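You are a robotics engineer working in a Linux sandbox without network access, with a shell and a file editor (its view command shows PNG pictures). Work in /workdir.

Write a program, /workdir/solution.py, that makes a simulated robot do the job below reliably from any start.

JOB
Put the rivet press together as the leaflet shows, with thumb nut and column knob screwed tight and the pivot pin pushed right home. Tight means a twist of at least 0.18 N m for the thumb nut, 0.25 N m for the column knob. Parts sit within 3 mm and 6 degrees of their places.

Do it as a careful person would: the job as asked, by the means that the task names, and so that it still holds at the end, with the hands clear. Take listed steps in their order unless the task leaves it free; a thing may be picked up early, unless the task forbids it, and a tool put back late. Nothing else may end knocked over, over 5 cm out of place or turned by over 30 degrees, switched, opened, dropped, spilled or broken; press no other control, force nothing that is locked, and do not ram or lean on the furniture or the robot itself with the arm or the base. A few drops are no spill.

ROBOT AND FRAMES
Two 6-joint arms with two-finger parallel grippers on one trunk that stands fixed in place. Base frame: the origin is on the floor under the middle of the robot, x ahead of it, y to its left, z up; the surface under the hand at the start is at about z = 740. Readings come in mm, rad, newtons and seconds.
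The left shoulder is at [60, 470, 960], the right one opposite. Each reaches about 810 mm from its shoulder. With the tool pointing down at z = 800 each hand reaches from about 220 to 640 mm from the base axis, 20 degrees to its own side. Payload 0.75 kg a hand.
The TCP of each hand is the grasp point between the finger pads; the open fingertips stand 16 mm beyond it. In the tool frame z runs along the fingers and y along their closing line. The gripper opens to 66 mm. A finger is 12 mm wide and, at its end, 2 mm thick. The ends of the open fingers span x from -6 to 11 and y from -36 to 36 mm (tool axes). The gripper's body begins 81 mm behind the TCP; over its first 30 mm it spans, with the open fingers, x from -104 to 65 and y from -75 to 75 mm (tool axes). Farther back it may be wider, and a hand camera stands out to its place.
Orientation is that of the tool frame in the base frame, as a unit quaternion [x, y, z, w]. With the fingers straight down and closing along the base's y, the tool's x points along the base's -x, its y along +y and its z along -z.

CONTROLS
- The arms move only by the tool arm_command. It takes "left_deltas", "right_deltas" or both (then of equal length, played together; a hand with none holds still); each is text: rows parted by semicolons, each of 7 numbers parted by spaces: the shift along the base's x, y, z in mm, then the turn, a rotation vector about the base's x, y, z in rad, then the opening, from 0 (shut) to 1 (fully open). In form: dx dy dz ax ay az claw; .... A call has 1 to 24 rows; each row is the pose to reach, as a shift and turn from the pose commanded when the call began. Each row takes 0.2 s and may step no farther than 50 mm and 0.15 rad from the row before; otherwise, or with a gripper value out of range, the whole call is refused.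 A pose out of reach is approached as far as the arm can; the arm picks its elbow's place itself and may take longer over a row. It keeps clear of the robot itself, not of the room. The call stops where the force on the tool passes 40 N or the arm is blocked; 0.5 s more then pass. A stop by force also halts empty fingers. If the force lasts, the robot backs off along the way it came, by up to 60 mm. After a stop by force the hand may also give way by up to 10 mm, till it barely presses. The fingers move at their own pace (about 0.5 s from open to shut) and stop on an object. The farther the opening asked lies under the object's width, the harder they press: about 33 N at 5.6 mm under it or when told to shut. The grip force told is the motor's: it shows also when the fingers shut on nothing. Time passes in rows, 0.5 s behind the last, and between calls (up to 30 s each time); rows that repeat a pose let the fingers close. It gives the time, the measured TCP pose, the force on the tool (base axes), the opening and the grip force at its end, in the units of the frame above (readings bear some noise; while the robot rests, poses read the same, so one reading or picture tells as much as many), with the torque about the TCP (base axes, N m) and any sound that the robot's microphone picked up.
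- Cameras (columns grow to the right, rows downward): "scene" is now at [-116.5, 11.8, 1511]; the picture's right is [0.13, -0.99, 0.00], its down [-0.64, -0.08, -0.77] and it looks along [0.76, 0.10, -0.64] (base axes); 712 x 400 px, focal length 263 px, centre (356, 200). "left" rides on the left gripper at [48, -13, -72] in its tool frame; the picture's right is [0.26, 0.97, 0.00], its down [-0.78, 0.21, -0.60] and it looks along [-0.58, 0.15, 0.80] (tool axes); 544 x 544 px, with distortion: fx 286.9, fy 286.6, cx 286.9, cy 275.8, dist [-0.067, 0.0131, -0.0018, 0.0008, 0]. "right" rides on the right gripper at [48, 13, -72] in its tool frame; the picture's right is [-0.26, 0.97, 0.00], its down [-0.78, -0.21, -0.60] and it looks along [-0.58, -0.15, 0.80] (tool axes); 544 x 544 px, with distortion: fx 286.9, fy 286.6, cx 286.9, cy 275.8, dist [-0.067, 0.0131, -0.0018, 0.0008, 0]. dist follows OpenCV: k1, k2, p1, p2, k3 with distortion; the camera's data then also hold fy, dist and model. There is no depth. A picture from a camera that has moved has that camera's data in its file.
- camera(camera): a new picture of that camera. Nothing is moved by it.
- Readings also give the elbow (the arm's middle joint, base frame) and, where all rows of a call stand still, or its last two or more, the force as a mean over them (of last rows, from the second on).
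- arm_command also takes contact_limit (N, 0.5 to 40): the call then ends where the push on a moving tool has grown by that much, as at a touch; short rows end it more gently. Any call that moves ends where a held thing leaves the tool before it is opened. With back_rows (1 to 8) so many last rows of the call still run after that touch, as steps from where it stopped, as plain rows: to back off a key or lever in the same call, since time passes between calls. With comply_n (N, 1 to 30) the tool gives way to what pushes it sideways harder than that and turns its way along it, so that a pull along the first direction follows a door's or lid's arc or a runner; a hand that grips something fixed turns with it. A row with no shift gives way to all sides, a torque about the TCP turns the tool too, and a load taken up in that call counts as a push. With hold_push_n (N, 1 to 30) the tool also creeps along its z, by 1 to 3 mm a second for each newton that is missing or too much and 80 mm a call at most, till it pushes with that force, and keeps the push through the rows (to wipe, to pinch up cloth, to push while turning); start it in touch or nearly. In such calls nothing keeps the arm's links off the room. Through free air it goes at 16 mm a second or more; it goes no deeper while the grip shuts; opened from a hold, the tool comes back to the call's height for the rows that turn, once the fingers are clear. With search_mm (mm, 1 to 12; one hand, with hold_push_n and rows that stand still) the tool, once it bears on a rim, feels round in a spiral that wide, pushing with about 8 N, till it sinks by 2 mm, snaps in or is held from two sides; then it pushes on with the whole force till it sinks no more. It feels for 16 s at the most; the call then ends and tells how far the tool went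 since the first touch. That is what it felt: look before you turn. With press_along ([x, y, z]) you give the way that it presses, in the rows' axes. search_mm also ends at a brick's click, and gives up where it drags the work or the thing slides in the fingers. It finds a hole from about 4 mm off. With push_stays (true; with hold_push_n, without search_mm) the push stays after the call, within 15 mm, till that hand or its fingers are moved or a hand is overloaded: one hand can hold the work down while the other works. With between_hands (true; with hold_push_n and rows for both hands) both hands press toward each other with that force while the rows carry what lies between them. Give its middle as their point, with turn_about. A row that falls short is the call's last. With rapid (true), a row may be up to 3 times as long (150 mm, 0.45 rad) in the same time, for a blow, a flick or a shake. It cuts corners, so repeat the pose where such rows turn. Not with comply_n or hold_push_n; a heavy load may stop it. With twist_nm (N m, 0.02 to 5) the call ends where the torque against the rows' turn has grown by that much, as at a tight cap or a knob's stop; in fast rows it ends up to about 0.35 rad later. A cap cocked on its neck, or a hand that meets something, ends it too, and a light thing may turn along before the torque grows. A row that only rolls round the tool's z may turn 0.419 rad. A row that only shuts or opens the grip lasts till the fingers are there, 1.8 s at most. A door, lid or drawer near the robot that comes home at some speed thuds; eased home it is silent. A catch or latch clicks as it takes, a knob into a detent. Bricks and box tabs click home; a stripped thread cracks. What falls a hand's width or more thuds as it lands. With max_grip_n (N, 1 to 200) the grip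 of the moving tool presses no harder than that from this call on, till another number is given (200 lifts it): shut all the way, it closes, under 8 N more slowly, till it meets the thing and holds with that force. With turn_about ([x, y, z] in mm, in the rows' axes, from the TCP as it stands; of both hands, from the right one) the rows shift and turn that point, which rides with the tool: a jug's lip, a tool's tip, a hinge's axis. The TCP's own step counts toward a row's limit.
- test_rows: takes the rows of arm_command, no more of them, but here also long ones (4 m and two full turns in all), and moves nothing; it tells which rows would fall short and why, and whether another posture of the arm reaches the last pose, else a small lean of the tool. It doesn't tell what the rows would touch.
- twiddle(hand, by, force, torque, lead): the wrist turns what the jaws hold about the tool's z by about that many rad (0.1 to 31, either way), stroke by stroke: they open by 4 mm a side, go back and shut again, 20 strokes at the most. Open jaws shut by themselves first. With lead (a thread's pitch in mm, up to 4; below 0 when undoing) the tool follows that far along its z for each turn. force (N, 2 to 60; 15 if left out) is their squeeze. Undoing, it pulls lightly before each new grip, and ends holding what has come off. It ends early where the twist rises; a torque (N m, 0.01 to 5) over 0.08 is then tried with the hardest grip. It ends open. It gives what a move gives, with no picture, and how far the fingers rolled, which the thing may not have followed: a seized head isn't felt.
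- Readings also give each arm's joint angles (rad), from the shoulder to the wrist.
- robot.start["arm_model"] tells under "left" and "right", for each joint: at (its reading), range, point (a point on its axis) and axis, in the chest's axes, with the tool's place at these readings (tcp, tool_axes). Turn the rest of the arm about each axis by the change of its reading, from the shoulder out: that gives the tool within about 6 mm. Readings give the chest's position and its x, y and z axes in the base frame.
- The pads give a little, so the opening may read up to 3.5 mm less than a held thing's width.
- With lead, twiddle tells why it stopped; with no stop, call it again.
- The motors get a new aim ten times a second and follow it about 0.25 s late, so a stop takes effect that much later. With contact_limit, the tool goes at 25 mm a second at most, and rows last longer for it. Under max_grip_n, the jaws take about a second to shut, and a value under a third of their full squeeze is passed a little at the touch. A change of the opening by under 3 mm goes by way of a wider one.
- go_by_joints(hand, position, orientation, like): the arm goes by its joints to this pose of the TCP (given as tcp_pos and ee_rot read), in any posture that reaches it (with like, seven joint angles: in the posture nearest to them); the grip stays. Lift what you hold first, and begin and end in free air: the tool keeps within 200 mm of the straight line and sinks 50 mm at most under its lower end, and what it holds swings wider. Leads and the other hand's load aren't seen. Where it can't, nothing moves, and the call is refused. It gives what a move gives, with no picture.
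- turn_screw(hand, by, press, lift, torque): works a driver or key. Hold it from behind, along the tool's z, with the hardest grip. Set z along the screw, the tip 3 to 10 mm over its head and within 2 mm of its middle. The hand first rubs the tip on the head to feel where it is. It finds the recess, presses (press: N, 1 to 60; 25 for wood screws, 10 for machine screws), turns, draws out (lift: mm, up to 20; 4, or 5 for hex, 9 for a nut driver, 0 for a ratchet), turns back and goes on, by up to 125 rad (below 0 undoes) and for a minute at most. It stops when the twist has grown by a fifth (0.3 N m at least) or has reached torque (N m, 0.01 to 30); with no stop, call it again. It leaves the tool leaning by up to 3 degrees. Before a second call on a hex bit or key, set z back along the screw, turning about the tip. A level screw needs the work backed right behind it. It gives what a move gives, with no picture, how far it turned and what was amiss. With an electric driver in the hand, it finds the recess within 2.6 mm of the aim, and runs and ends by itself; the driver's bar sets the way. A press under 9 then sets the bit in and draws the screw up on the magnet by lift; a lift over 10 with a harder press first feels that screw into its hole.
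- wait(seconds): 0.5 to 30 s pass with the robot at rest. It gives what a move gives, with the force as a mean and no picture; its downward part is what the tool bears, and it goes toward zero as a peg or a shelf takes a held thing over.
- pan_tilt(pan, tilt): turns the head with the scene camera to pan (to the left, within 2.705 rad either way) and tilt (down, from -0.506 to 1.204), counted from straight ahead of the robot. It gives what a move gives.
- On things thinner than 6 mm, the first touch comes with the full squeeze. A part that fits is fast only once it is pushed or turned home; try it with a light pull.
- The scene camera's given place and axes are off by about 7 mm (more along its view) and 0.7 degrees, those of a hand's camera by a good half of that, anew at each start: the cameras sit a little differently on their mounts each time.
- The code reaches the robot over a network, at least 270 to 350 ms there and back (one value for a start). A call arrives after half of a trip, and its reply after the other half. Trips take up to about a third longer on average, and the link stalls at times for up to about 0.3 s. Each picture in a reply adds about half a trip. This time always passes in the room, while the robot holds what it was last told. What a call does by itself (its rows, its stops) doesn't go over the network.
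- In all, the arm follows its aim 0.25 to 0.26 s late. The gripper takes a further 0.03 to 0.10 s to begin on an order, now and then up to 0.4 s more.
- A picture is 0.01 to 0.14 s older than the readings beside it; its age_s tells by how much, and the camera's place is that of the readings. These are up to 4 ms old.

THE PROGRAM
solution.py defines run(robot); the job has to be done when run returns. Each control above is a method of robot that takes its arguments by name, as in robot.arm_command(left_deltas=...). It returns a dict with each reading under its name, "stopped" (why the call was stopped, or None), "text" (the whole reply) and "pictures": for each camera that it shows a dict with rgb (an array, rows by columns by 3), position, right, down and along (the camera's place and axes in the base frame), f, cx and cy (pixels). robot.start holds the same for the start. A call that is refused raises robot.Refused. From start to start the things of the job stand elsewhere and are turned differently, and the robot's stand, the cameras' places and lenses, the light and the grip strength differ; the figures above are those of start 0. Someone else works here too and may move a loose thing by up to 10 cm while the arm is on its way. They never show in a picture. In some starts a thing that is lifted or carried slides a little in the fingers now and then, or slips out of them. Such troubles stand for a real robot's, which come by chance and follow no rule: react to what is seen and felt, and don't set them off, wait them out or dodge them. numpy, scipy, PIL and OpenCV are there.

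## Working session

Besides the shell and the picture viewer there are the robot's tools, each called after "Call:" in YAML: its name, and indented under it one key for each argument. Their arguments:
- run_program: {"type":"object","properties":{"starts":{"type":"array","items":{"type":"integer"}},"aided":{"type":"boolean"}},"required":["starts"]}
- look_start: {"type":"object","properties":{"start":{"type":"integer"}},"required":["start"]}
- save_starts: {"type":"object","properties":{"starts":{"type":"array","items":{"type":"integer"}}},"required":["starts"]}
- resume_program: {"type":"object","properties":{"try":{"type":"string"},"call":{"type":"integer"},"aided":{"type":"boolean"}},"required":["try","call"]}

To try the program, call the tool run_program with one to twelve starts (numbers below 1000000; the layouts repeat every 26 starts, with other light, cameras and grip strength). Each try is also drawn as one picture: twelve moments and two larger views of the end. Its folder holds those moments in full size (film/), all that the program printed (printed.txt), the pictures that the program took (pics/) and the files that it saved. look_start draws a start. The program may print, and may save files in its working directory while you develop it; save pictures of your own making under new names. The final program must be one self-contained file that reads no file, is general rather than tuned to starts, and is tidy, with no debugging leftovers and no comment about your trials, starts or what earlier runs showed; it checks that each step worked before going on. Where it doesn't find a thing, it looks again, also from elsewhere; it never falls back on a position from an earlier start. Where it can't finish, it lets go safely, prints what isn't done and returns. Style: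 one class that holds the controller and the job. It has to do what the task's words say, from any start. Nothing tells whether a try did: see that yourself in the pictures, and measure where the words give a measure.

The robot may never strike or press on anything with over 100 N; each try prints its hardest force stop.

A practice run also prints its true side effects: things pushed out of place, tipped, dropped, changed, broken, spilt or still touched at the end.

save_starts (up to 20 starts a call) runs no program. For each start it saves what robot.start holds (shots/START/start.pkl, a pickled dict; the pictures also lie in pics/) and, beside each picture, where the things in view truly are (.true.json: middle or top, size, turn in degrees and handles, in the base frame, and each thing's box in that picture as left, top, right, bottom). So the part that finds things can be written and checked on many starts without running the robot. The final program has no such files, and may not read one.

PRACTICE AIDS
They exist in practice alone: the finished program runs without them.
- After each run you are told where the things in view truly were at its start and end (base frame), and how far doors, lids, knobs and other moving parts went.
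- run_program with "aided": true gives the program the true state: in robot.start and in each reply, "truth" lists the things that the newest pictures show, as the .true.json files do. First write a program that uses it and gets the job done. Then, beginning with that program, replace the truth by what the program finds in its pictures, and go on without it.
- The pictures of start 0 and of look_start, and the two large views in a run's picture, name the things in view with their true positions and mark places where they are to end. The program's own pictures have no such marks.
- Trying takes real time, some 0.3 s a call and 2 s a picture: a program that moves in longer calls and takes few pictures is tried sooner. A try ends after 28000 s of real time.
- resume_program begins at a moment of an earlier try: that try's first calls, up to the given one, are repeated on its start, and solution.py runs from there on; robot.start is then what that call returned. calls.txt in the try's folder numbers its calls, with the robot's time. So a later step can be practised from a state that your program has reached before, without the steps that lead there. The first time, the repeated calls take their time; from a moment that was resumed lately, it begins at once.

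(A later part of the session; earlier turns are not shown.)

```bash
cd /workdir; cat src/f_move.py src/g_view.py src/h_plan.py
```

```text
class RivetPressJob:
    # ------------------------------------------------------------ moving

    @staticmethod
    def mass(hand):
        return PARTS[hand.load.name].mass if hand.load else 0.0

    def give(self, hand, q, push):
        """How far the joints' aims have to lead them to carry the load and to push (N) at the pads."""
        arm = links(hand.shoulder, q)
        force = push + self.mass(hand) * GRAVITY * EZ
        return force @ leverage(arm, apply(arm.tool, PAD))[:3] / 1000 / JOINT_STIFFNESS

    def take_over(self, hand):
        """Commands the hand to stay where it is, so that its aim is known exactly."""
        hand.going, hand.give = np.zeros(6), self.give(hand, hand.q, 0)
        hand.aim = links(hand.shoulder, hand.q + hand.sag + hand.give).tool
        with suppress(self.robot.Refused):
            self.note(self.robot.go_by_joints(hand=hand.name, position=hand.aim[:3, 3].tolist(),
                                              orientation=Rotation.from_matrix(hand.aim[:3, :3]).as_quat().tolist()))

    def command(self, hand, steps, **options):
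        """Plays up to 24 rows, each a nudge of the hand's aim; returns why the arm stopped, if it did."""
        text = "; ".join(" ".join(f"{value:.5f}" for value in (*step, hand.opening / FULL_GAP)) for step in steps)
        stopped = self.note(self.robot.arm_command(**{hand.name + "_deltas": text}, **options))["stopped"]
        hand.aim = nudged(hand.aim, steps[-1])
        if stopped:
            self.take_over(hand)
        return stopped

    def send(self, hand, aims, **options):
        """Commands joint aims, in as many rows as they need."""
        poses, last = [], hand.aim
        for T in (links(hand.shoulder, q).tool for q in aims):
            step = difference(T, last)
            poses.extend(between(last, T, int(max(norm(step[:3]) / 49, norm(step[3:]) / 0.148)) + 1))
            last = T
        for first in range(0, len(poses), 24):
            stopped = self.command(hand, [difference(T, hand.aim) for T in poses[first:first + 24]], **options)
            if stopped:
                return stopped
        return None

    def paced(self, hand, path):
        """The path with postures put in where the shoulder could not rise fast enough."""
        for a, b in zip([hand.q, *path], path):
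            pace = max(0.022 * shoulder_reserve(a, self.mass(hand)), 0.005)
            yield from np.linspace(a, b, int(max(a[1] - b[1], 0) / pace) + 2)[1:]

    def follow(self, hand, path, push=np.zeros(3), free=True, **options):
        """Leads the joints through postures, aiming ahead by their friction and by a push (N) at the pads.

        A joint that has no way to go is aimed at the middle of its friction, where it neither creeps nor presses.
        """
        aims, anchor, travelled = [], hand.q.copy(), np.zeros(6)
        idle = np.abs(np.subtract(path, hand.q)).max(0) <= 0.0007
        held = np.where(idle & (hand.going != 0), hand.q + hand.sag, joint_angles(hand.shoulder, hand.aim) - hand.give)
        hand.going = hand.going * ~idle
        for q in self.paced(hand, path):
            change = q - anchor
            moving = np.abs(change) > np.where(change * hand.going > 0, 0.0002, 0.0007)
            travelled = np.where(moving, np.where(change * hand.going > 0, travelled, 0) + np.abs(change), travelled)
            hand.going, anchor = np.where(moving, np.sign(change), hand.going), np.where(moving, q, anchor)
            held = np.where(moving, q + hand.sag + hand.going * hand.friction, held)
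            hand.give = self.give(hand, q, push)
            aims.append(held + hand.give)
        stopped = self.send(hand, aims, **options)
        if free and not stopped:
            miss = (held - hand.q - hand.sag - hand.going * hand.friction) * (travelled > 0)
            if np.abs(miss).max() > 0.04:
                self.take_over(hand)
            else:
                hand.sag = JOINT_SAG + np.clip(hand.sag + 0.7 * miss - JOINT_SAG, -JOINT_FRICTION - 0.002,
                                               JOINT_FRICTION + 0.002)
                hand.friction = np.clip(hand.friction + 0.2 * miss * hand.going, JOINT_FRICTION / 2, 2 * JOINT_FRICTION)
        return stopped

    def relax(self, hand):
        self.follow(hand, [hand.q], free=False)

    def inching(self, hand, point, shift):
        """The posture that shifts a point of the tool by a few mm with the wrist and just one more joint."""
        J = leverage(links(hand.shoulder, hand.q + hand.error[:6]), point)[:3]
        joints = [np.abs(cross(J[:, 3], J[:, 4]) @ J[:, :3]).argmax(), 3, 4]
        change = np.zeros(6)
        change[joints] = np.linalg.solve(J[:, joints], shift)
        change[:3] *= norm(J[:, :3] @ change[:3]) > 0.7
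        return hand.q + change

    def roll(self, hand, angle, step=0.4, **options):
        """Turns the wrist alone, to the given joint angle."""
        by = angle - joint_angles(hand.shoulder, hand.aim)[5]
        angles = np.linspace(0, by, int(abs(by) / step) + 2)[1:]
        return self.command(hand, np.outer(angles, np.r_[0, 0, 0, hand.aim[:3, 2]]), **options)

    def set_gap(self, hand, gap, **options):
        """Opens or shuts the fingers where the hand is."""
        hand.opening = float(np.clip(gap, 0, FULL_GAP))
        return self.send(hand, [joint_angles(hand.shoulder, hand.aim)] * 2, **options)

    def straight(self, hand, T, step):
        """Postures along the straight way of the tool to T, slowing down at its end."""
        start = self.tool(hand)
        way = difference(T, start)
        count = int((norm(way[:3]) + 150 * norm(way[3:])) / step) + 2
        eased = 1 - (1 - np.arange(1, count + 1) / count) ** 1.5
        path = self.posture(hand, nudged(start, np.outer(eased, way)))
        if path[:, 2].min() < JOINTS_LOW[2] - 0.1 or np.abs(np.diff(path, axis=0)).max() > 1:
            raise Setback("the arm does not reach that far")
        return path

    def slide(self, hand, T, step=12.0):
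        """Moves the tool straight to T through free air."""
        self.expect_free(self.follow(hand, self.straight(hand, T, step)))

    def bear(self, hand, T, push=np.zeros(3), step=2.5):
        """Moves the tool straight toward T while it may be in touch with something."""
        return self.follow(hand, self.straight(hand, T, step), push, free=False)

    @staticmethod
    def expect_free(stopped):
        if stopped:
            raise Setback(stopped)

    # ------------------------------------------------------------ keeping clear

    def obstacles(self, hand, *without):
        """What a hand has to keep clear of: things, the robot's platform and the other arm."""
        mate = self.other(hand)
        return Record(bodies=self.standing(hand.load, *without) + [(PLATFORM, np.eye(4))],
                      arms=[self.arm_shape(mate, mate.q, mate.gap)])

    def arm_shape(self, hand, q, gap):
        tool = self.tool(hand, q)
        shoulder, _, elbow, wrist = links(hand.shoulder, q + hand.error[:6]).points[:4]
        return Record(tool=tool, solids=hand_solids(tool, gap),
                      bones=np.vstack([np.linspace(shoulder, elbow, 9), np.linspace(elbow, wrist, 9)]))

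    def room(self, hand, T, gap, obstacles, cargo=None, enough=20.0):
        """The least clearance (up to `enough`) of the hand at T and of cargo, given as points of the tool frame."""
        points, berth = hand_skin(gap)
        if cargo is not None:
            points, berth = np.vstack([points, cargo]), np.r_[berth, np.zeros(len(cargo))]
        bones = links(hand.shoulder, self.posture(hand, T) + hand.error[:6]).points[2:4]
        points, berth = np.vstack([apply(T, points), np.linspace(*bones, 9)]), np.r_[berth, np.full(9, 45.0)]
        least = min(enough, (points[:, 2] - berth).min() - TABLE)
        low, high = (points - berth[:, None]).min(0) - enough, (points + berth[:, None]).max(0) + enough
        for body, place in obstacles.bodies:
            middle, half = apply(place, body.middle), np.abs(place[:3, :3]) @ body.bounds.half
            if least > 0 and np.all(middle + half > low) and np.all(middle - half < high):
                least = min(least, (body_distance(body, place, points, enough + berth) - berth).min())
        for arm in obstacles.arms if least > 0 else ():
            least = min(least, (cdist(points, arm.bones).min(1) - berth).min() - 60)
            near = cdist(points, [apply(arm.tool, (0, 0, -70))])[:, 0] < 190 + berth
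            for part, place in arm.solids if near.any() else ():
                distance = solid_distance(part, apply(inverse(place), points[near]))
                least = min(least, (distance - berth[near]).min() - 12)
        return least

    def cargo(self, hand):
        return apply(hand.load.T, hand.load.body.skin) if hand.load else None

    def passable(self, hand, a, b, obstacles, berth):
        """Whether the hand can go from posture a to b by its joints; near a and b it may be as close as there."""
        gap, cargo = max(hand.gap, hand.opening), self.cargo(hand)
        ends = [self.room(hand, self.tool(hand, q), gap, obstacles, cargo) for q in (a, b)]
        length = np.abs(b - a) @ (550, 550, 400, 200, 220, 110) * 0.6
        share = (np.arange(int(length / 14) + 1) + 0.5) / (int(length / 14) + 1)
        for t in np.random.default_rng(0).permutation(share):
            needed = min(berth, ends[0] - 1 + 0.1 * t * length, ends[1] - 1 + 0.1 * (1 - t) * length)
            q = a + t * (b - a)
            if b[1] < a[1] - 0.02 and shoulder_reserve(q, self.mass(hand)) < 0.2:
                return False
            if self.room(hand, self.tool(hand, q), gap, obstacles, cargo) < needed:
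                return False
        return True

    def lifted(self, hand, q, height):
        """Postures above the given one, drawn toward the shoulder as far as reach demands."""
        T = self.tool(hand, q)
        inward = unit((hand.shoulder - T[:3, 3]) * (1, 1, 0))
        options = self.posture(hand, shifted(T, height * EZ + np.outer(np.linspace(0, height, 6), inward)))
        return list(options[np.isfinite(strain(options))][:1])

    def home_pose(self, hand):
        return pose((330, 400 * hand.side, 1030), turn(EZ * -0.25 * hand.side) @ turn(EY * -0.25) @ DOWN)

    def route(self, hand, goal):
        """Postures that lead to the goal posture clear of everything, or None."""
        obstacles, start = self.obstacles(hand), hand.q
        home = self.posture(hand, self.home_pose(hand))
        ways = [[]]
        for height in (50, 110, 190):
            up, down = self.lifted(hand, start, height), self.lifted(hand, goal, height)
            ways += [up, down, up + down]
        for height in (0, 60, 130):
            ways.append(self.lifted(hand, start, height) + [home] + self.lifted(hand, goal, height))
        random = np.random.default_rng(1)
        for _ in range(60):
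            ways.append([q + random.normal(size=6) * (0.1, 0.15, 0.2, 0.1, 0.15, 0.1) - (0, 0.15, 0, 0, 0, 0)
                         for q in (start, (start + goal) / 2, goal)])
        gap, cargo = max(hand.gap, hand.opening), self.cargo(hand)
        for berth in (18, 9):
            for way in ways:
                stops = [start] + way + [goal]
                if (all(np.isfinite(strain(q)) and self.room(hand, self.tool(hand, q), gap, obstacles, cargo) >= berth
                        for q in way)
                        and all(self.passable(hand, a, b, obstacles, berth) for a, b in zip(stops, stops[1:]))):
                    return stops
        return None

    def travel(self, hand, T):
        """Moves the hand to T on a way that is clear."""
        goal = self.posture(hand, T)
        stops = self.route(hand, goal) if np.isfinite(strain(goal)) else None
        if stops is None:
            raise Setback("there is no clear way for the " + hand.name + " hand")
        path = []
        for a, b in zip(stops, stops[1:]):
            way = difference(self.tool(hand, b), self.tool(hand, a))
            count = int(max(norm(way[:3]) / 30, norm(way[3:]) / 0.11, np.abs(b - a).max() / 0.11)) + 2
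            t = np.arange(1, count + 1)[:, None] / count
            path.extend(a + (b - a) * (t - 0.6 * np.sin(2 * np.pi * t) / (2 * np.pi)))
        self.expect_free(self.follow(hand, path + [goal]))

    def go_home(self, hand):
        if norm(difference(self.home_pose(hand), self.tool(hand))[:3]) > 30:
            self.travel(hand, self.home_pose(hand))
class RivetPressJob:
    # ------------------------------------------------------------ choosing where to look from

    def sighting(self, hand, target, heading, dip, distance, roll=0.0):
        """Tool poses from which the camera sees the target just clear of the fingertips."""
        heading, dip, distance, roll = np.broadcast_arrays(heading, dip, distance, roll)
        ray = spun(EZ, heading) @ spun(EY, dip)
        camera = ray @ spun(EX, roll) @ spun(EY, -0.12) @ pose(axes=np.array([EY, EZ, EX]).T)
        return shifted(camera, target - distance[..., None] * ray[..., :3, 0]) @ inverse(hand.mount)

    def viewpoints(self, hand, points, cost, obstacles, others, screens=()):
        """Tool poses that show most of the points, by rising cost(heading, dip, distance)."""
        grid = [a.ravel() for a in np.meshgrid(np.arange(-180, 180, 12) * DEG, np.array([8, 18, 30, 44, 60, 75]) * DEG,
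                                               [115, 140, 170, 210, 260, 320], [-0.5, -0.25, 0, 0.25, 0.5])]
        poses = self.sighting(hand, points.mean(0), *grid)
        costs = strain(self.posture(hand, poses)) + cost(*grid[:3]) + 0.5 * grid[3] ** 2
        queue = [(costs[i], i, False) for i in np.argsort(costs) if np.isfinite(costs[i])]
        shown = {}
        while queue:
            price, i, checked = heapq.heappop(queue)
            if not checked:
                if i // 5 not in shown:
                    shown[i // 5] = in_the_open((poses[i] @ hand.mount)[:3, 3], points, others, screens).mean()
                heapq.heappush(queue, (price + 4 * (1 - shown[i // 5]), i, True))
            elif self.room(hand, poses[i], FULL_GAP, obstacles) >= 16:
                yield poses[i]

    def go_to_first(self, hand, poses):
        """Travels to the first of a few poses to which there is a way."""
        for T in islice(poses, 6):
            if self.route(hand, self.posture(hand, T)):
                return self.travel(hand, T)
        raise Setback("there is no way to a place to look from")
class RivetPressJob:
    # ------------------------------------------------------------ choosing grips

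    def seat(self, thing):
        part = PARTS[thing.name]
        return self.things[part.on].T @ part.seat

    def way_out(self, thing):
        """The direction, in the base frame, from which a part goes onto its seat."""
        part = PARTS[thing.name]
        return self.things[part.on].T[:3, :3] @ part.way

    def spots(self, thing, reserved):
        """Free places on the table, well apart, with what their closeness to other things costs."""
        grid = np.array([(x, y, TABLE) for x in range(270, 521, 25) for y in range(-400, 401, 25)])
        free = np.min([body_distance(body, T, grid + 5 * EZ, 200) for body, T in self.standing(thing) + reserved], 0)
        free -= np.sort(thing.body.bounds.half)[1]
        chosen = []
        for i in np.argsort(-free.clip(max=80) + 0.02 * np.abs(grid[:, 1])):
            if free[i] > 20 and all(norm(grid[i] - grid[k]) > 70 for k in chosen):
                chosen.append(i)
        return [(grid[i], 1 - min(free[i], 80) / 80) for i in chosen]

    def stages(self, thing, rests, reserved=(), count=30):
        """Places where a part could be put down between two grips."""
        yaws = np.arange(12) * np.pi / 6
        stages = []
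        for spot, cost in self.spots(thing, list(reserved))[:count]:
            for up in rests:
                alike = len(PARTS[thing.name].twins) > 20 and abs(up[2]) > 0.99
                stages += [Record(T=T, way=RUN_UP * EZ, cost=cost + angle_between(up, EZ), reserved=list(reserved))
                           for T in shifted(resting(thing.body, up, yaws[:1] if alike else yaws), spot)]
        return stages

    def awkwardness(self, thing, stop):
        """What it costs each hand, with each grip and turn, to hold a part at a stop; crowding is not counted."""
        grips = self.grips[thing.name]
        poses = stop.T @ PARTS[thing.name].twins @ grips.T[:, None]
        corners = np.vstack([s.corners for s in PALM[:3]] + [FINGER[0].corners])
        able = (poses[..., 2, :3] @ corners.T).min(-1) + poses[..., 2, 3] > TABLE + 1
        able &= poses[..., 2, 2] < 0.2
        cost = np.full((2,) + able.shape, np.inf)
        poses = poses[able]
        poses = np.stack([poses, shifted(poses, stop.way), poses @ pose(-RUN_UP * EZ)])
        for k, hand in enumerate(self.hands if able.any() else ()):
            q = self.posture(hand, poses)
            lack = np.maximum(1.5 - shoulder_reserve(q[0], PARTS[thing.name].mass), 0)
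            toil = 0.5 * lack if stop.T is thing.T else np.where(lack < 1, lack, np.inf)
            cost[k, able] = strain(q).max(0) + 0.5 * (1 + poses[0, :, 2, 2]) + toil
        return cost

    def crowding(self, hand, thing, stop, grip, twin):
        """What the things around cost a hand that holds a part at a stop; inf if they are in the way."""
        grips = self.grips[thing.name]
        T = stop.T @ PARTS[thing.name].twins[twin] @ grips.T[grip]
        obstacles = Record(bodies=self.standing(thing) + [(PLATFORM, pose())], arms=[])
        least = 10.0
        for place in (T, T @ pose(-RUN_UP / 2 * EZ), T @ pose(-RUN_UP * EZ), shifted(T, stop.way)):
            least = self.room(hand, place, grips.width[grip] + SPARE, obstacles, enough=least)
            if least < 1.2:
                return np.inf
        if stop.T is thing.T and not self.hoist(hand, thing, T, grips.width[grip], obstacles)[1]:
            return np.inf
        if stop.reserved is not None:
            skin = apply(stop.T, thing.body.skin)
            if min(body_distance(body, T, skin, 12).min() for body, T in obstacles.bodies + stop.reserved) < 12:
                return np.inf
        return 2 * (1 - least / 10) ** 2

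    def cheapest_legs(self, thing, stops, ends, axial=False):
        """The cheapest chain of carries from the first stop to one of the ends, as a list of legs, or None.

        Only the grips on the chain that is best so far are tested against the things around.
        """
        grips, part = self.grips[thing.name], PARTS[thing.name]
        cost = np.array([self.awkwardness(thing, stop) for stop in stops])
        if axial:
            cost[np.ix_(ends, range(2), ~grips.axial)] = np.inf
        best, tested = cost.min(-1), set()
        finish = np.where(np.isin(np.arange(len(stops)), ends), 0, np.inf)
        toll = np.array([np.inf] + [stop.cost for stop in stops[1:]])
        for _ in range(4000):
            value, choices = finish, []
            for _ in range(4 if len(stops) > len(ends) + 1 else 1):
                onward = best + (toll + value)[:, None, None]
                total = (best + onward.min(0) + grips.cost + 2.5).reshape(len(stops), -1)
                choices.append((total.argmin(1), onward.argmin(0).ravel()))
                value = np.minimum(finish, total.min(1))
            if not np.isfinite(value[0]):
                return None
            legs, at, changed = [], 0, False
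            while at not in ends:
                picks, targets = choices.pop()
                k, grip = divmod(picks[at], len(grips.T))
                pair = at, targets[picks[at]]
                twins = [cost[i, k, grip].argmin() for i in pair]
                legs.append(Record(hand=self.hands[k], grip=grips.T[grip], width=grips.width[grip], cost=value[0],
                                   twin=part.twins[twins[0]], stop=stops[pair[1]], turn=part.twins[twins[1]]))
                for i, twin in zip(pair, twins):
                    if (i, k, grip, twin) not in tested:
                        tested.add((i, k, grip, twin))
                        cost[i, k, grip, twin] += self.crowding(self.hands[k], thing, stops[i], grip, twin)
                        best[i, k, grip], changed = cost[i, k, grip].min(), True
                at = pair[1]
            if not changed:
                return legs
        return None

    def plan(self, thing):
        """The carries that bring a part to its seat: one if that is good enough, else by way of the table."""
        part = PARTS[thing.name]
        stops = [Record(T=thing.T, way=RUN_UP * EZ, reserved=None),
                 Record(T=self.seat(thing), way=(part.depth + 25) * self.way_out(thing), cost=0.0, reserved=None)]
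        legs = self.cheapest_legs(thing, stops, [1], part.twist)
        if not legs or legs[0].cost > 7.5:
            stops += self.stages(thing, part.rests[:1])
            legs = self.cheapest_legs(thing, stops, [1], part.twist)
        legs = legs or self.cheapest_legs(thing, stops + self.stages(thing, part.rests[1:], count=6), [1], part.twist)
        if not legs:
            raise Setback("no grip brings it to its place")
        return legs
```

```bash
cd /workdir; cat src/i_handle.py src/j_mount.py; cat tools/dev.py tools/build.py tools/out.sh; cat solution.py
```

```text
class RivetPressJob:
    # ------------------------------------------------------------ taking and putting down

    def hoist(self, hand, thing, T, gap, obstacles):
        """Postures that raise a part held at T, and whether they are clear of the obstacles.

        Where the shoulder is too weak for that, the part is first slid nearer as far as there is room. Then the
        elbow raises it, and the wrist swings it in until the shoulder can take over.
        """
        def weak(there):
            return shoulder_reserve(self.posture(hand, there), PARTS[thing.name].mass) < 0.5

        cargo, poses = apply(inverse(T) @ self.place(thing), thing.body.skin), [T]
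        step = 6 * unit((hand.shoulder - T[:3, 3]) * (1, 1, 0))
        while weak(poses[-1]) and self.room(hand, shifted(poses[-1], step + 6 * EZ), gap, obstacles, cargo) > 4.5:
            poses.append(shifted(poses[-1], step))
        T = poses[-1]
        if not weak(T):
            return self.posture(hand, np.vstack([poses, between(T, shifted(T, RUN_UP * EZ), 8)])), True
        arm = links(hand.shoulder, self.posture(hand, T))
        axis, (elbow, wrist) = arm.axes[1], arm.points[2:4]
        swings = apply(pose(elbow) @ spun(axis, np.linspace(0.1, -0.9, 201)) @ pose(-elbow), wrist) - wrist
        clear = True
        for k in range(1, 30):
            pitched = pose(wrist) @ spun(axis, max(k - 7, 0) * 2.5 * DEG) @ pose(-wrist) @ T
            rise = min(k / 7, 1) * RUN_UP + apply(T, cargo)[:, 2].min() - apply(pitched, cargo)[:, 2].min()
            poses.append(shifted(pitched, swings[np.abs(swings[:, 2] - rise).argmin()]))
            if k >= 7:
                clear = clear and self.room(hand, poses[-1], gap, obstacles, cargo) > 6
                if not weak(poses[-1]):
                    break
        path = self.posture(hand, np.array(poses))
        return path, clear and not weak(poses[-1]) and np.isfinite(strain(path)).all()

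    def pick(self, thing, leg):
        """Takes a part up with the planned grip and measures how it sits in the hand."""
        hand = leg.hand
        thing.T = thing.T @ leg.twin
        hand.opening = min(leg.width + SPARE, FULL_GAP)
        self.travel(hand, thing.T @ leg.grip @ pose(-RUN_UP * EZ))
        for back, step in ((12, 6), (0, 3)):
            if thing.name not in self.look(hand).seen:
                raise Setback("it is not where it was")
            self.slide(hand, thing.T @ leg.grip @ pose(-back * EZ), step)
        self.set_gap(hand, 0)
        if not leg.width - 4 < hand.gap < leg.width + 3:
            raise Setback("the fingers missed it")
        meant, met = (pose(-PAD) @ inverse(T) for T in (leg.grip, inverse(thing.T) @ self.tool(hand)))
        off = difference(met @ inverse(meant), pose()) * (1, 0, 1, 0, 1, 0)
        pads = self.tool(hand) @ pose(PAD)
        T = pads @ nudged(pose(), off) @ meant
        self.believe(thing, T, np.zeros((6, 6)), hand)
        hand.load = thing
        self.doubt_grip(hand)
        path, _ = self.hoist(hand, thing, self.tool(hand), hand.gap, self.obstacles(hand))
        self.expect_free(self.follow(hand, path, free=False))
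        self.check_load(hand)

    def doubt_grip(self, hand, times=1.0):
        """Allows for the held part having shifted or turned about the pads."""
        spread = times * lever_arm(hand.load.T[:3, 3] - PAD) * GRIP_DOUBT
        self.cov[np.ix_(hand.load.slots, hand.load.slots)] += spread @ spread.T

    def check_load(self, hand):
        if hand.load.name not in self.look(hand).seen:
            raise Setback("it is not in the hand")

    def carrying(self, hand, T):
        """The tool pose that brings the held part to T."""
        return T @ inverse(hand.load.T)

    def let_go(self, hand, T, spare=SPARE):
        """Opens the fingers around the held part, which is expected at T."""
        self.relax(hand)
        self.set_gap(hand, hand.gap + spare)
        self.believe(hand.load, T, np.diag(np.array([1, 1, 1.5, 0.02, 0.02, 0.02]) ** 2))
        hand.load = None

    def draw_back(self, hand):
        self.slide(hand, self.tool(hand) @ pose(-RUN_UP * EZ), 6)

    def put_down(self, hand, T):
        self.travel(hand, self.carrying(hand, shifted(T, RUN_UP * EZ)))
        self.slide(hand, self.carrying(hand, shifted(T, 8 * EZ)), 8)
        self.check_load(hand)
        self.bear(hand, self.carrying(hand, shifted(T, -1.5 * EZ)))
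        self.let_go(hand, T)
        self.draw_back(hand)
        self.look(hand)
class RivetPressJob:
    # ------------------------------------------------------------ mounting

    def station(self, hand, leg, height):
        """The tool pose that holds the part at a height over its seat."""
        thing = hand.load
        return self.carrying(hand, shifted(self.seat(thing) @ leg.turn, height * self.way_out(thing)))

    def misfit(self, thing, leg):
        """Height of a part's leading end over its seat, its sideways miss there and its turn from it."""
        seat, T, way = self.seat(thing) @ leg.turn, self.place(thing), self.way_out(thing)
        lead = apply(inverse(leg.turn), PARTS[thing.name].lead)
        off = apply(T, lead) - apply(seat, lead)
        return float(off @ way), off - (off @ way) * way, difference(T, seat)[3:]

    def watch(self, hand, points, poses):
        """Brings the other camera to where it sees the points from the side and leaves this hand its poses."""
        mate, sight = self.other(hand), unit(points.mean(0) - self.camera(hand)[:3, 3])

        def cost(heading, dip, distance):
            ray = np.stack([np.cos(heading) * np.cos(dip), np.sin(heading) * np.cos(dip), -np.sin(dip)], -1)
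            return 1.5 * (ray @ sight) ** 2 + 1.5 * (dip - 0.3) ** 2 + distance / 120

        obstacles = self.obstacles(mate)
        obstacles.arms += [self.arm_shape(hand, self.posture(hand, T), hand.gap + SPARE) for T in poses]
        self.go_to_first(mate, self.viewpoints(mate, points, cost, obstacles, self.standing(),
                                               hand_solids(self.tool(hand), hand.gap)))

    def hover(self, hand, leg):
        """Holds the part a little over where it goes in, with the other camera on it."""
        thing, part = hand.load, PARTS[hand.load.name]
        if part.twist:
            rolls = self.posture(hand, self.carrying(hand, self.seat(thing) @ part.twins))[:, 5]
            leg.turn = part.twins[np.abs(rolls + STROKE - 0.1).argmin()]
        self.travel(hand, self.station(hand, leg, part.depth + 25))
        self.slide(hand, self.station(hand, leg, part.depth + 11), 4)
        seated = self.station(hand, leg, 0)
        poses = [seated, seated @ pose(-RUN_UP * EZ)] + list(seated @ ROUND[::3] if part.twist else ())
        near = thing.body.point[cdist(thing.body.point, [apply(inverse(leg.turn), part.lead)])[:, 0] < 32]
        self.watch(hand, apply(self.place(thing), near[::len(near) // 40 + 1]), poses)

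    def review(self, hand, leg, doubt=0.7):
        """Looks at the held part with both cameras; returns its height over its seat."""
        self.doubt_grip(hand, doubt)
        self.check_load(hand)
        self.look(self.other(hand))
        return self.misfit(hand.load, leg)[0]

    def centred(self, hand, leg, height):
        """A posture close by that has the held part's leading end on its line, at a height over its seat."""
        thing = hand.load
        now, miss, _ = self.misfit(thing, leg)
        lead = apply(self.place(thing) @ inverse(leg.turn), PARTS[thing.name].lead)
        return self.inching(hand, lead, (height - now) * self.way_out(thing) - miss)

    def line_up(self, hand, leg):
        """Brings the held part from where it hovers to just over its rim."""
        rim = PARTS[hand.load.name].depth
        self.review(hand, leg, 0.3)
        _, miss, askew = self.misfit(hand.load, leg)
        if norm(miss) > 2 or norm(askew) > 1.2 * DEG:
            self.slide(hand, self.station(hand, leg, rim + 11), 4)
        for above in (6.5, 3):
            self.expect_free(self.follow(hand, np.linspace(hand.q, self.centred(hand, leg, rim + above), 4)[1:]))
        self.review(hand, leg, 0.2)

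    def push(self, thing):
        return -PARTS[thing.name].push * self.way_out(thing)

    def rub(self, hand, leg, reach):
        """Presses the held part on and circles it inward, with the wrist alone."""
        q = self.centred(hand, leg, self.misfit(hand.load, leg)[0] - 1)
        radius = reach / TOOL_LENGTH * np.interp(SCAN, (0, 0.7, 2, 2 * np.pi), (0, 1, 1, 0))
        path = np.tile(q, (len(SCAN), 1))
        path[:, 3] += radius * np.cos(3 * SCAN) / np.sin(q[4])
        path[:, 4] += radius * np.sin(3 * SCAN)
        self.follow(hand, path, self.push(hand.load), free=False)

    def swing(self, hand, leg):
        """Presses the held part on and swings it a little about its leading end."""
        thing = hand.load
        pivot = pose(apply(self.seat(thing), PARTS[thing.name].lead))
        poses = (pivot @ spun(self.way_out(thing), 2.5 * DEG * np.sin(SCAN)) @ inverse(pivot)
                 @ self.station(hand, leg, self.misfit(thing, leg)[0] - 1))
        self.follow(hand, self.posture(hand, poses), self.push(thing), free=False)

    def enter(self, hand, leg):
        """Works the held part's leading end past its rim; tells whether it went."""
        thing, part = hand.load, PARTS[hand.load.name]
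        now, under = self.misfit(thing, leg)[0], part.depth - (1.0 if part.twist else 1.5)
        first, last = (self.centred(hand, leg, height) for height in (now - 0.5, min(now, part.depth) - 1))
        self.follow(hand, [first, *np.linspace(first, last, 4)], self.push(thing) / 2, free=False)
        for reach in (1.3, 2.2):
            if self.misfit(thing, leg)[0] > under:
                self.rub(hand, leg, reach)
            if self.review(hand, leg) < under and norm(self.misfit(thing, leg)[1]) < 4:
                return True
        return False

    def feed(self, hand, leg):
        """Moves the entered part on in short steps and works it past snags; tells whether it reached its seat."""
        thing, snags = hand.load, 0
        while snags < 4:
            goal = max(self.misfit(thing, leg)[0] - 7, 0)
            self.bear(hand, self.station(hand, leg, goal), self.push(thing) * (goal == 0), step=3)
            if self.misfit(thing, leg)[0] < goal + 4 and goal:
                continue
            if self.review(hand, leg) < 1.6:
                return True
            snags += 1
            if thing.name == "guide":
                self.swing(hand, leg)
            else:
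                self.rub(hand, leg, 1.8)
        return False

    def insert(self, hand, leg):
        """Works the held part onto its seat or its thread, backing off and lining up anew where it does not go."""
        part = PARTS[hand.load.name]
        for _ in range(7):
            self.line_up(hand, leg)
            if self.enter(hand, leg) and (self.catch_thread if part.twist else self.feed)(hand, leg):
                return
            rise = part.depth + 11 - self.misfit(hand.load, leg)[0]
            self.bear(hand, shifted(self.tool(hand), rise * self.way_out(hand.load)), step=4)
            if part.twist:
                self.roll(hand, 0.1 - STROKE)
        raise Setback("it does not go in")

    def mount(self, hand, leg):
        """Sets the held part on its seat, screws it down if it has a thread, and takes the hand away."""
        thing = hand.load
        self.hover(hand, leg)
        self.insert(hand, leg)
        if PARTS[thing.name].twist:
            self.let_go(hand, shifted(self.seat(thing), self.misfit(thing, leg)[0] * EZ), 10)
            self.screw_down(hand, thing)
        else:
            self.let_go(hand, self.seat(thing) @ leg.turn)
        self.draw_back(hand)

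    # ------------------------------------------------------------ screwing

    def centre_on(self, hand, thing):
        """Sets the open hand's roll axis on that of a round part, with the pads at its pinch."""
        axis, grip = -thing.T[:3, 2], np.r_[-hand.error[6:8], PAD[2]]
        pinch = apply(thing.T, PARTS[thing.name].pinches[0][0])
        for _ in range(3):
            tool = self.tool(hand)
            off = pinch - apply(tool, grip)
            if norm(off[:2]) < 1.3 and abs(off[2]) < 2.2:
                return
            T = pose(pinch, aligning(tool[:3, 2], axis) @ tool[:3, :3]) @ pose(-grip)
            if norm(off) > 8:
                for place in (tool, T):
                    self.slide(hand, shifted(place, -25 * axis), 6)
            if norm(off) > 8 or angle_between(tool[:3, 2], axis) > 3 * DEG:
                self.slide(hand, T, 3)
            else:
                self.follow(hand, [self.inching(hand, pinch, off * (1, 1, abs(off[2]) > 1.5))] * 2)
            self.relax(hand)

    def catch_thread(self, hand, leg):
        """Gives the held part its first turn; tells whether it then holds against a light pull."""
        thing, way = hand.load, self.way_out(hand.load)
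        before = self.misfit(thing, leg)[0]
        self.relax(hand)
        self.roll(hand, STROKE)
        self.bear(hand, shifted(self.tool(hand), 2 * way), 4 * way)
        return self.review(hand, leg) < before + 1

    def stroke(self, hand, thing, start, end, step, twist):
        """Grips a part on its thread, rolls the wrist and lets go; tells whether the twist grew by that much."""
        width = PARTS[thing.name].pinches[0][2]
        self.expect_free(self.roll(hand, start))
        self.centre_on(hand, thing)
        self.set_gap(hand, 0)
        stopped = self.roll(hand, end, step, twist_nm=twist) if abs(hand.gap - width) < 3.5 else None
        held = abs(hand.gap - width) < 3.5
        self.set_gap(hand, width + 10)
        if held:
            thing.T = shifted(thing.T, -EZ * (hand.q[5] - start) / (2 * np.pi) * PARTS[thing.name].pitch)
        else:
            self.look(hand)
        return held and "torque" in (stopped or "")

    def screw_down(self, hand, thing):
        """Runs a part down its thread, stroke by stroke, and then tightens it slowly, well over what is asked."""
        for _ in range(22):
            if (self.stroke(hand, thing, -STROKE, STROKE, 0.4, 0.1) and thing.T[2, 3] < self.seat(thing)[2, 3] + 2
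                    and self.stroke(hand, thing, 0, 1.4, 0.06, 1.5 * PARTS[thing.name].twist)):
                return
        raise Setback("it does not come tight")
import sys,os,time,pickle,traceback,re,json,glob
os.environ.setdefault('OMP_NUM_THREADS','1')
sys.path[:0]=['/workdir/build','/workdir/tools']
from job import *
import job
from sheet import sheet
cv2.setNumThreads(1)
np.set_printoptions(precision=1,suppress=True,linewidth=200)
NAMES={'press foot':'foot','brass die':'die','edge guide':'guide','column spacer':'spacer','press head':'head','return spring':'spring','press ram':'ram','press lever':'lever','pivot pin':'pin','thumb nut':'thumb nut','column knob':'knob','ram board':'ram board','die board':'die board'}
def alltruth(s):
    T={}
    for f in glob.glob(f'/workdir/shots/{s%26}/pics/*.true.json'):
        for t in json.load(open(f))['things']:
            if t['name'] in NAMES: T[NAMES[t['name']]]=t
    return T
def truepose(n,T):
    t=T[n];b=BODIES[n]
    if n=='pin': return pose(t['centre'],turn(EZ*T.get('ram board',T['lever'])['yaw']*DEG)@turn(EY*np.pi/2))@pose((0,0,-27))
    if t['tilt']: return None
    return pose((*t['centre'][:2],749 if n=='lever' else t['foot_top_z'][0]),turn(EZ*t['yaw']*DEG))
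def d6(d): return '[%.1f %.1f %.1f | %.1f %.1f %.1f]'%tuple(np.r_[d[:3],d[3:]/DEG])
def overlay(v,things,scale=2,centre=None,half=None,col=(0,255,0)):
    im=cv2.resize(v.rgb[:,:,::-1],None,fx=scale,fy=scale,interpolation=cv2.INTER_CUBIC);things=list(things)
    for k,(body,T) in enumerate(things):
        e=visible_edges(v,body,T,things[:k]+things[k+1:]);uv,z=project(v,apply(T,e.points))
        for u in ((uv+.5)*scale-.5).round().astype(int): im[u[1]:u[1]+1+(scale>2.9),u[0]:u[0]+1+(scale>2.9)]=col
    if centre is not None:
        u=np.clip(project(v,np.array(centre,float))[0],half,544-half);im=im[int((u[1]-half)*scale):int((u[1]+half)*scale),int((u[0]-half)*scale):int((u[0]+half)*scale)]
    return im[::-1,::-1].copy() if v.rgb.shape[0]==544 else im
class Rec:
    def __init__(s,robot):
        s.robot=robot;s.start=robot.start;s.Refused=robot.Refused;s.f=open('log.pkl','wb');s.n=0;s.truth={};s.last=robot.start;s.put('start',{},robot.start)
    def put(s,n,k,r):
        pickle.dump((n,k,r),s.f);s.f.flush()
        for t in r.get('truth',[]):
            if t['name'] in NAMES: s.truth[NAMES[t['name']]]=t
        if 'time' in r: s.last=r
    def __getattr__(s,n):
        def f(**k):
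            r=getattr(s.robot,n)(**k);s.n+=1;s.put(n,k,r);return r
        return f
def load(d):
    out=[];f=open(d+'/log.pkl','rb')
    while True:
        try: out.append(pickle.load(f))
        except EOFError: return out
def startno(): return int(re.search(r'start(\d+)',os.getcwd()).group(1))
def loadview(path):
    d=pickle.load(open(path,'rb'));v=develop(d['pic']);v.T=d['T'];v.screens=d['screens'];v.d=d
    if d['tool'] is not None: mask_fingers(v,d['tool'],d['gap'])
    return v
class Dev(RivetPressJob):
    def __init__(s,robot):
        s.out=open('out.txt','w');s.t0=time.time();os.makedirs('views',exist_ok=True)
        super().__init__(Rec(robot))
    def log(s,*a): print('%4d %5.0f'%(s.robot.n,s.robot.last['time']),*a,file=s.out,flush=True)
    def snap(s,hand):
        cam=s.robot.camera
        def spy(**k):
            r=cam(**k);s.pic=r['pictures'][k['camera']];return r
        s.robot.camera=spy
        try: v=super().snap(hand)
        finally: del s.robot.camera
        v.n=s.robot.n;v.pic=s.pic;v.before=s.tool(hand);s.keep(v);return v
    def keep(s,v):
        h=v.hand
        pickle.dump(dict(pic=v.pic,T=v.T,screens=v.screens,tool=v.T@inverse(nudged(h.mount,h.error[18:])),gap=h.gap,hand=h.name,q=h.q,things={n:s.place(t) for n,t in s.things.items() if t.T is not None},fits=v.fits),open('views/%04d.pkl'%v.n,'wb'))
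    def look(s,hand,*a,**k):
        v=super().look(hand,*a,**k);s.keep(v)
        s.log('look',hand.name[0],d6(difference(s.tool(hand),v.before)),' '.join('%s%s:%.2f/%.1f'%('' if n in v.seen else '!',n.replace(' ','')[:6],f.match,f.surprise) for n,f in v.fits.items() if f))
        return v
    def command(s,hand,aims,**k):
        r=super().command(hand,aims,**k)
        if r: s.log('STOP',r)
        return r
    def take_over(s,h): s.log('take over',h.name);super().take_over(h)
    def seed(s,noise=0):
        T=alltruth(startno());r=np.random.default_rng(0)
        for n in T:
            P=truepose(n,T)
            if P is not None:
                sig=np.array([1+noise,1+noise,.3,.003,.003,.02])
                if n in('pin','lever'): sig=np.array([1+noise,1+noise,1,.02,.02,.02])
                s.believe(s.things[n],P,np.diag(sig**2))
    def checkpoint(s,tag):
        pickle.dump({k:v for k,v in s.__dict__.items() if k not in('robot','out','pic')},open('cp_%s.pkl'%tag,'wb'));s.log('CHECKPOINT',tag,'call',s.robot.n+getattr(s,'base',0))
    @classmethod
    def restore(cls,robot,path,base):
        s=cls.__new__(cls);s.__dict__.update(pickle.load(open(path,'rb')));s.out=open('out.txt','w');os.makedirs('views',exist_ok=True);s.robot=Rec(robot);s.base=base
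        for n,t in s.things.items(): t.body=BODIES[n]
        for h in s.hands: h.give=getattr(h,'give',np.zeros(6))
        s.grips={name: grips_of(BODIES[name], part.pinches) for name, part in PARTS.items()}
        was=[h.read for h in s.hands]
        if 'left_tcp_pos' in robot.start:
            s.note(robot.start)
            for h,T in zip(s.hands,was):
                d=difference(h.read,T)
                if norm(d[:3])>5 or norm(d[3:])>.03: s.log('REPLAY DIFFERS',h.name,d6(d));s.take_over(h)
        return s
def oddpose(n,T):
    """rough pose of a tilted thing from its truth (offline planning tests only)"""
    t=T[n];b=BODIES[n]
    if t['tilt']<30: return pose((*t['centre'][:2],t['foot_top_z'][0]+4),turn(EZ*t['yaw']*DEG))
    up={'guide':EY,'head':EX,'spacer':EX}.get(n,leaning(t['tilt'])[0])
    if n=='head' and t['tilt']<70: return pose((*t['centre'][:2],740),turn(EZ*t['yaw']*DEG))
    return shifted(resting(b,up,t['yaw']*DEG),(*t['centre'][:2],max(t['foot_top_z'][0],740)))
class Fake:
    def __init__(s,n): s.start=pickle.load(open(f'/workdir/shots/{n%26}/start.pkl','rb'))
def offline(n,cls=RivetPressJob):
    j=cls(Fake(n));T=alltruth(n)
    for k in T:
        P=truepose(k,T);j.believe(j.things[k],oddpose(k,T) if P is None else P,np.eye(6)*1e-4)
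    return j
def legtext(l):
    T=l.stop.T@l.turn@l.grip
    return '%s w%.0f ->(%.0f,%.0f) up%.0f tilt%.0f'%(l.hand.name[0],l.width,*l.stop.T[:2,3],angle_between(l.stop.T[:3,2],EZ)/DEG,angle_between(T[:3,2],-EZ)/DEG)
def fit(j,th,leg,tag):
    h,m,r=j.misfit(th,leg);j.log('   ',tag,'h %.1f'%h,'miss',m,'turn',r/DEG,'F',th.holder.force if th.holder else '','gap',th.holder.gap if th.holder else '')
def head(r): return ' | '.join(l for l in r['text'].split('\n') if not re.match(r'(left_|right_|chest|head pan|time)',l))
class Loud(Dev):
    def review(s,h,leg,*a):
        b=s.misfit(h.load,leg);r=super().review(h,leg,*a);t=s.robot.truth.get(h.load.name);fit(s,h.load,leg,'(%.1f %s) true %s'%(b[0],b[1],t and (t['foot_top_z'][0],t['tilt'])));return r
    def insert(s,h,leg): s.leg=leg;s.checkpoint(h.load.name.replace(' ',''));s.log('q',h.q);super().insert(h,leg)
    def catch_thread(s,h,leg): r=super().catch_thread(h,leg);s.log('thread',r);return r
    def done(s,th,leg):
        h=leg.hand;s.look(h);s.look(s.other(h));fit(s,th,leg,'done');s.checkpoint(th.name.replace(' ','')+'_done')
    def enter(s,h,leg): r=super().enter(h,leg);s.log('enter',r);return r
    def feed(s,h,leg): r=super().feed(h,leg);s.log('feed',r);return r
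    def swing(s,h,leg): fit(s,h.load,leg,'pre-swing');super().swing(h,leg);fit(s,h.load,leg,'swung')
    def rub(s,h,leg,*a): fit(s,h.load,leg,'pre-rub');super().rub(h,leg,*a);fit(s,h.load,leg,'rubbed')
    def stroke(s,h,th,*a):
        r=super().stroke(h,th,*a);s.log('stroke',a[:2],r,'q6 %.1f h %.1f'%(h.q[5],th.T[2,3]-s.seat(th)[2,3]),'off',s.offs,'true',s.robot.truth[th.name]['foot_top_z'][0] if th.name in s.robot.truth else '');return r
    def centre_on(s,h,th):
        f=lambda:apply(s.tool(h),np.r_[-h.error[6:8],PAD[2]])-apply(th.T,PARTS[th.name].pinches[0][0])
        a=f();n=s.robot.n;super().centre_on(h,th);s.offs='%s %d %s'%(a,s.robot.n-n,f())
    def watch(s,h,*a): t=time.time();super().watch(h,*a);m=s.other(h);s.log('watch from',s.camera(m)[:3,3]-a[0].mean(0),'%.1fs'%(time.time()-t))
    def pick(s,th,leg):
        s.leg=leg;s.log('PICK',th.name,legtext(leg));super().pick(th,leg);s.log('gap',leg.hand.gap,'inhand',d6(difference(leg.grip@th.T,pose())),'F',leg.hand.force)
    def reseed(s,n):
        for h in s.hands:
            if not h.load: s.snap(h)
        s.believe(s.things[n],truepose(n,s.robot.truth),np.diag(np.array([2,2,.5,.005,.005,.03])**2));s.log('reseed',n,s.things[n].T[:3,3])
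    def fetch(s,n):
        th=s.things[n]
        for _ in range(4):
            leg=s.plan(th)[0];s.go_home(s.other(leg.hand))
            try: s.pick(th,leg)
            except Setback as e:
                s.log('setback',e)
                if leg.hand.load: raise
                s.slide(leg.hand,shifted(s.tool(leg.hand),70*EZ));s.reseed(n);continue
            if leg.stop.reserved is None: return leg
            s.put_down(leg.hand,leg.stop.T@leg.turn)
def cold(path,cls=RivetPressJob):
    s=cls.__new__(cls);s.__dict__.update(pickle.load(open(glob.glob('/workdir/runs/'+path)[0],'rb')))
    for n,t in s.things.items(): t.body=BODIES[n]
    s.grips={name: grips_of(BODIES[name], part.pinches) for name, part in PARTS.items()}
    return s
import glob,re,os,sys
out=''
for f in sorted(glob.glob('/workdir/src/*.py')):
    s=open(f).read()
    s=re.sub(r'\Afrom \w_\w+ import \*\n','',s)
    s=re.sub(r'\Aclass RivetPressJob:\n','\n',s)
    out+=s
os.makedirs('/workdir/build',exist_ok=True)
open('/workdir/build/job.py','w').write(out)
compile(out,'job.py','exec')
if 'final' in sys.argv: open('/workdir/solution.py','w').write(out)
print(out.count('\n'),'lines')
#!/bin/bash
# out.sh RUN [all]
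f=$(ls /workdir/runs/$1*/out.txt); date
for g in $f; do echo "== $g"
sed -E 's/(left|right) joints allow[^|]*\|//; s/; the commanded pose is now the measured one//; s/stopped in row [0-9]+ \((left|right) hand\): //; s/ +/ /g' $g | { if [ "$2" = all ]; then cat; else grep -v -e ' look ' -e 'sank and bears'; fi; } | cut -c1-260
done
import sys;sys.path[:0]=['/workdir/tools']
from dev import *
def run(robot):
    j=Loud.restore(robot,'/workdir/runs/038_start10/cp_pin.pkl',380)
    try:
        th=j.things['pin'];leg=j.leg;h=leg.hand;way=j.way_out(th)
        j.insert(h,leg)
        def go(d,f):
            j.follow(h,[j.inching(h,j.place(th)[:3,3],d*way)]*4,f*way,free=False);j.log('MOVE %.1f'%d,'FORCE',f,head(j.robot.last)[:100],'%.1f'%(h.force@way));j.review(h,leg);j.log('   pin',j.robot.truth['pin']['centre'],'head',j.robot.truth['head']['centre'],j.robot.truth['head']['tilt'])
        go(1,1);go(1,3)
        for f in(8,13):
            go(-j.misfit(th,leg)[0]-.5,-f);go(1,1);go(1,3)
    except Exception: j.log(traceback.format_exc());j.checkpoint("fail")
```

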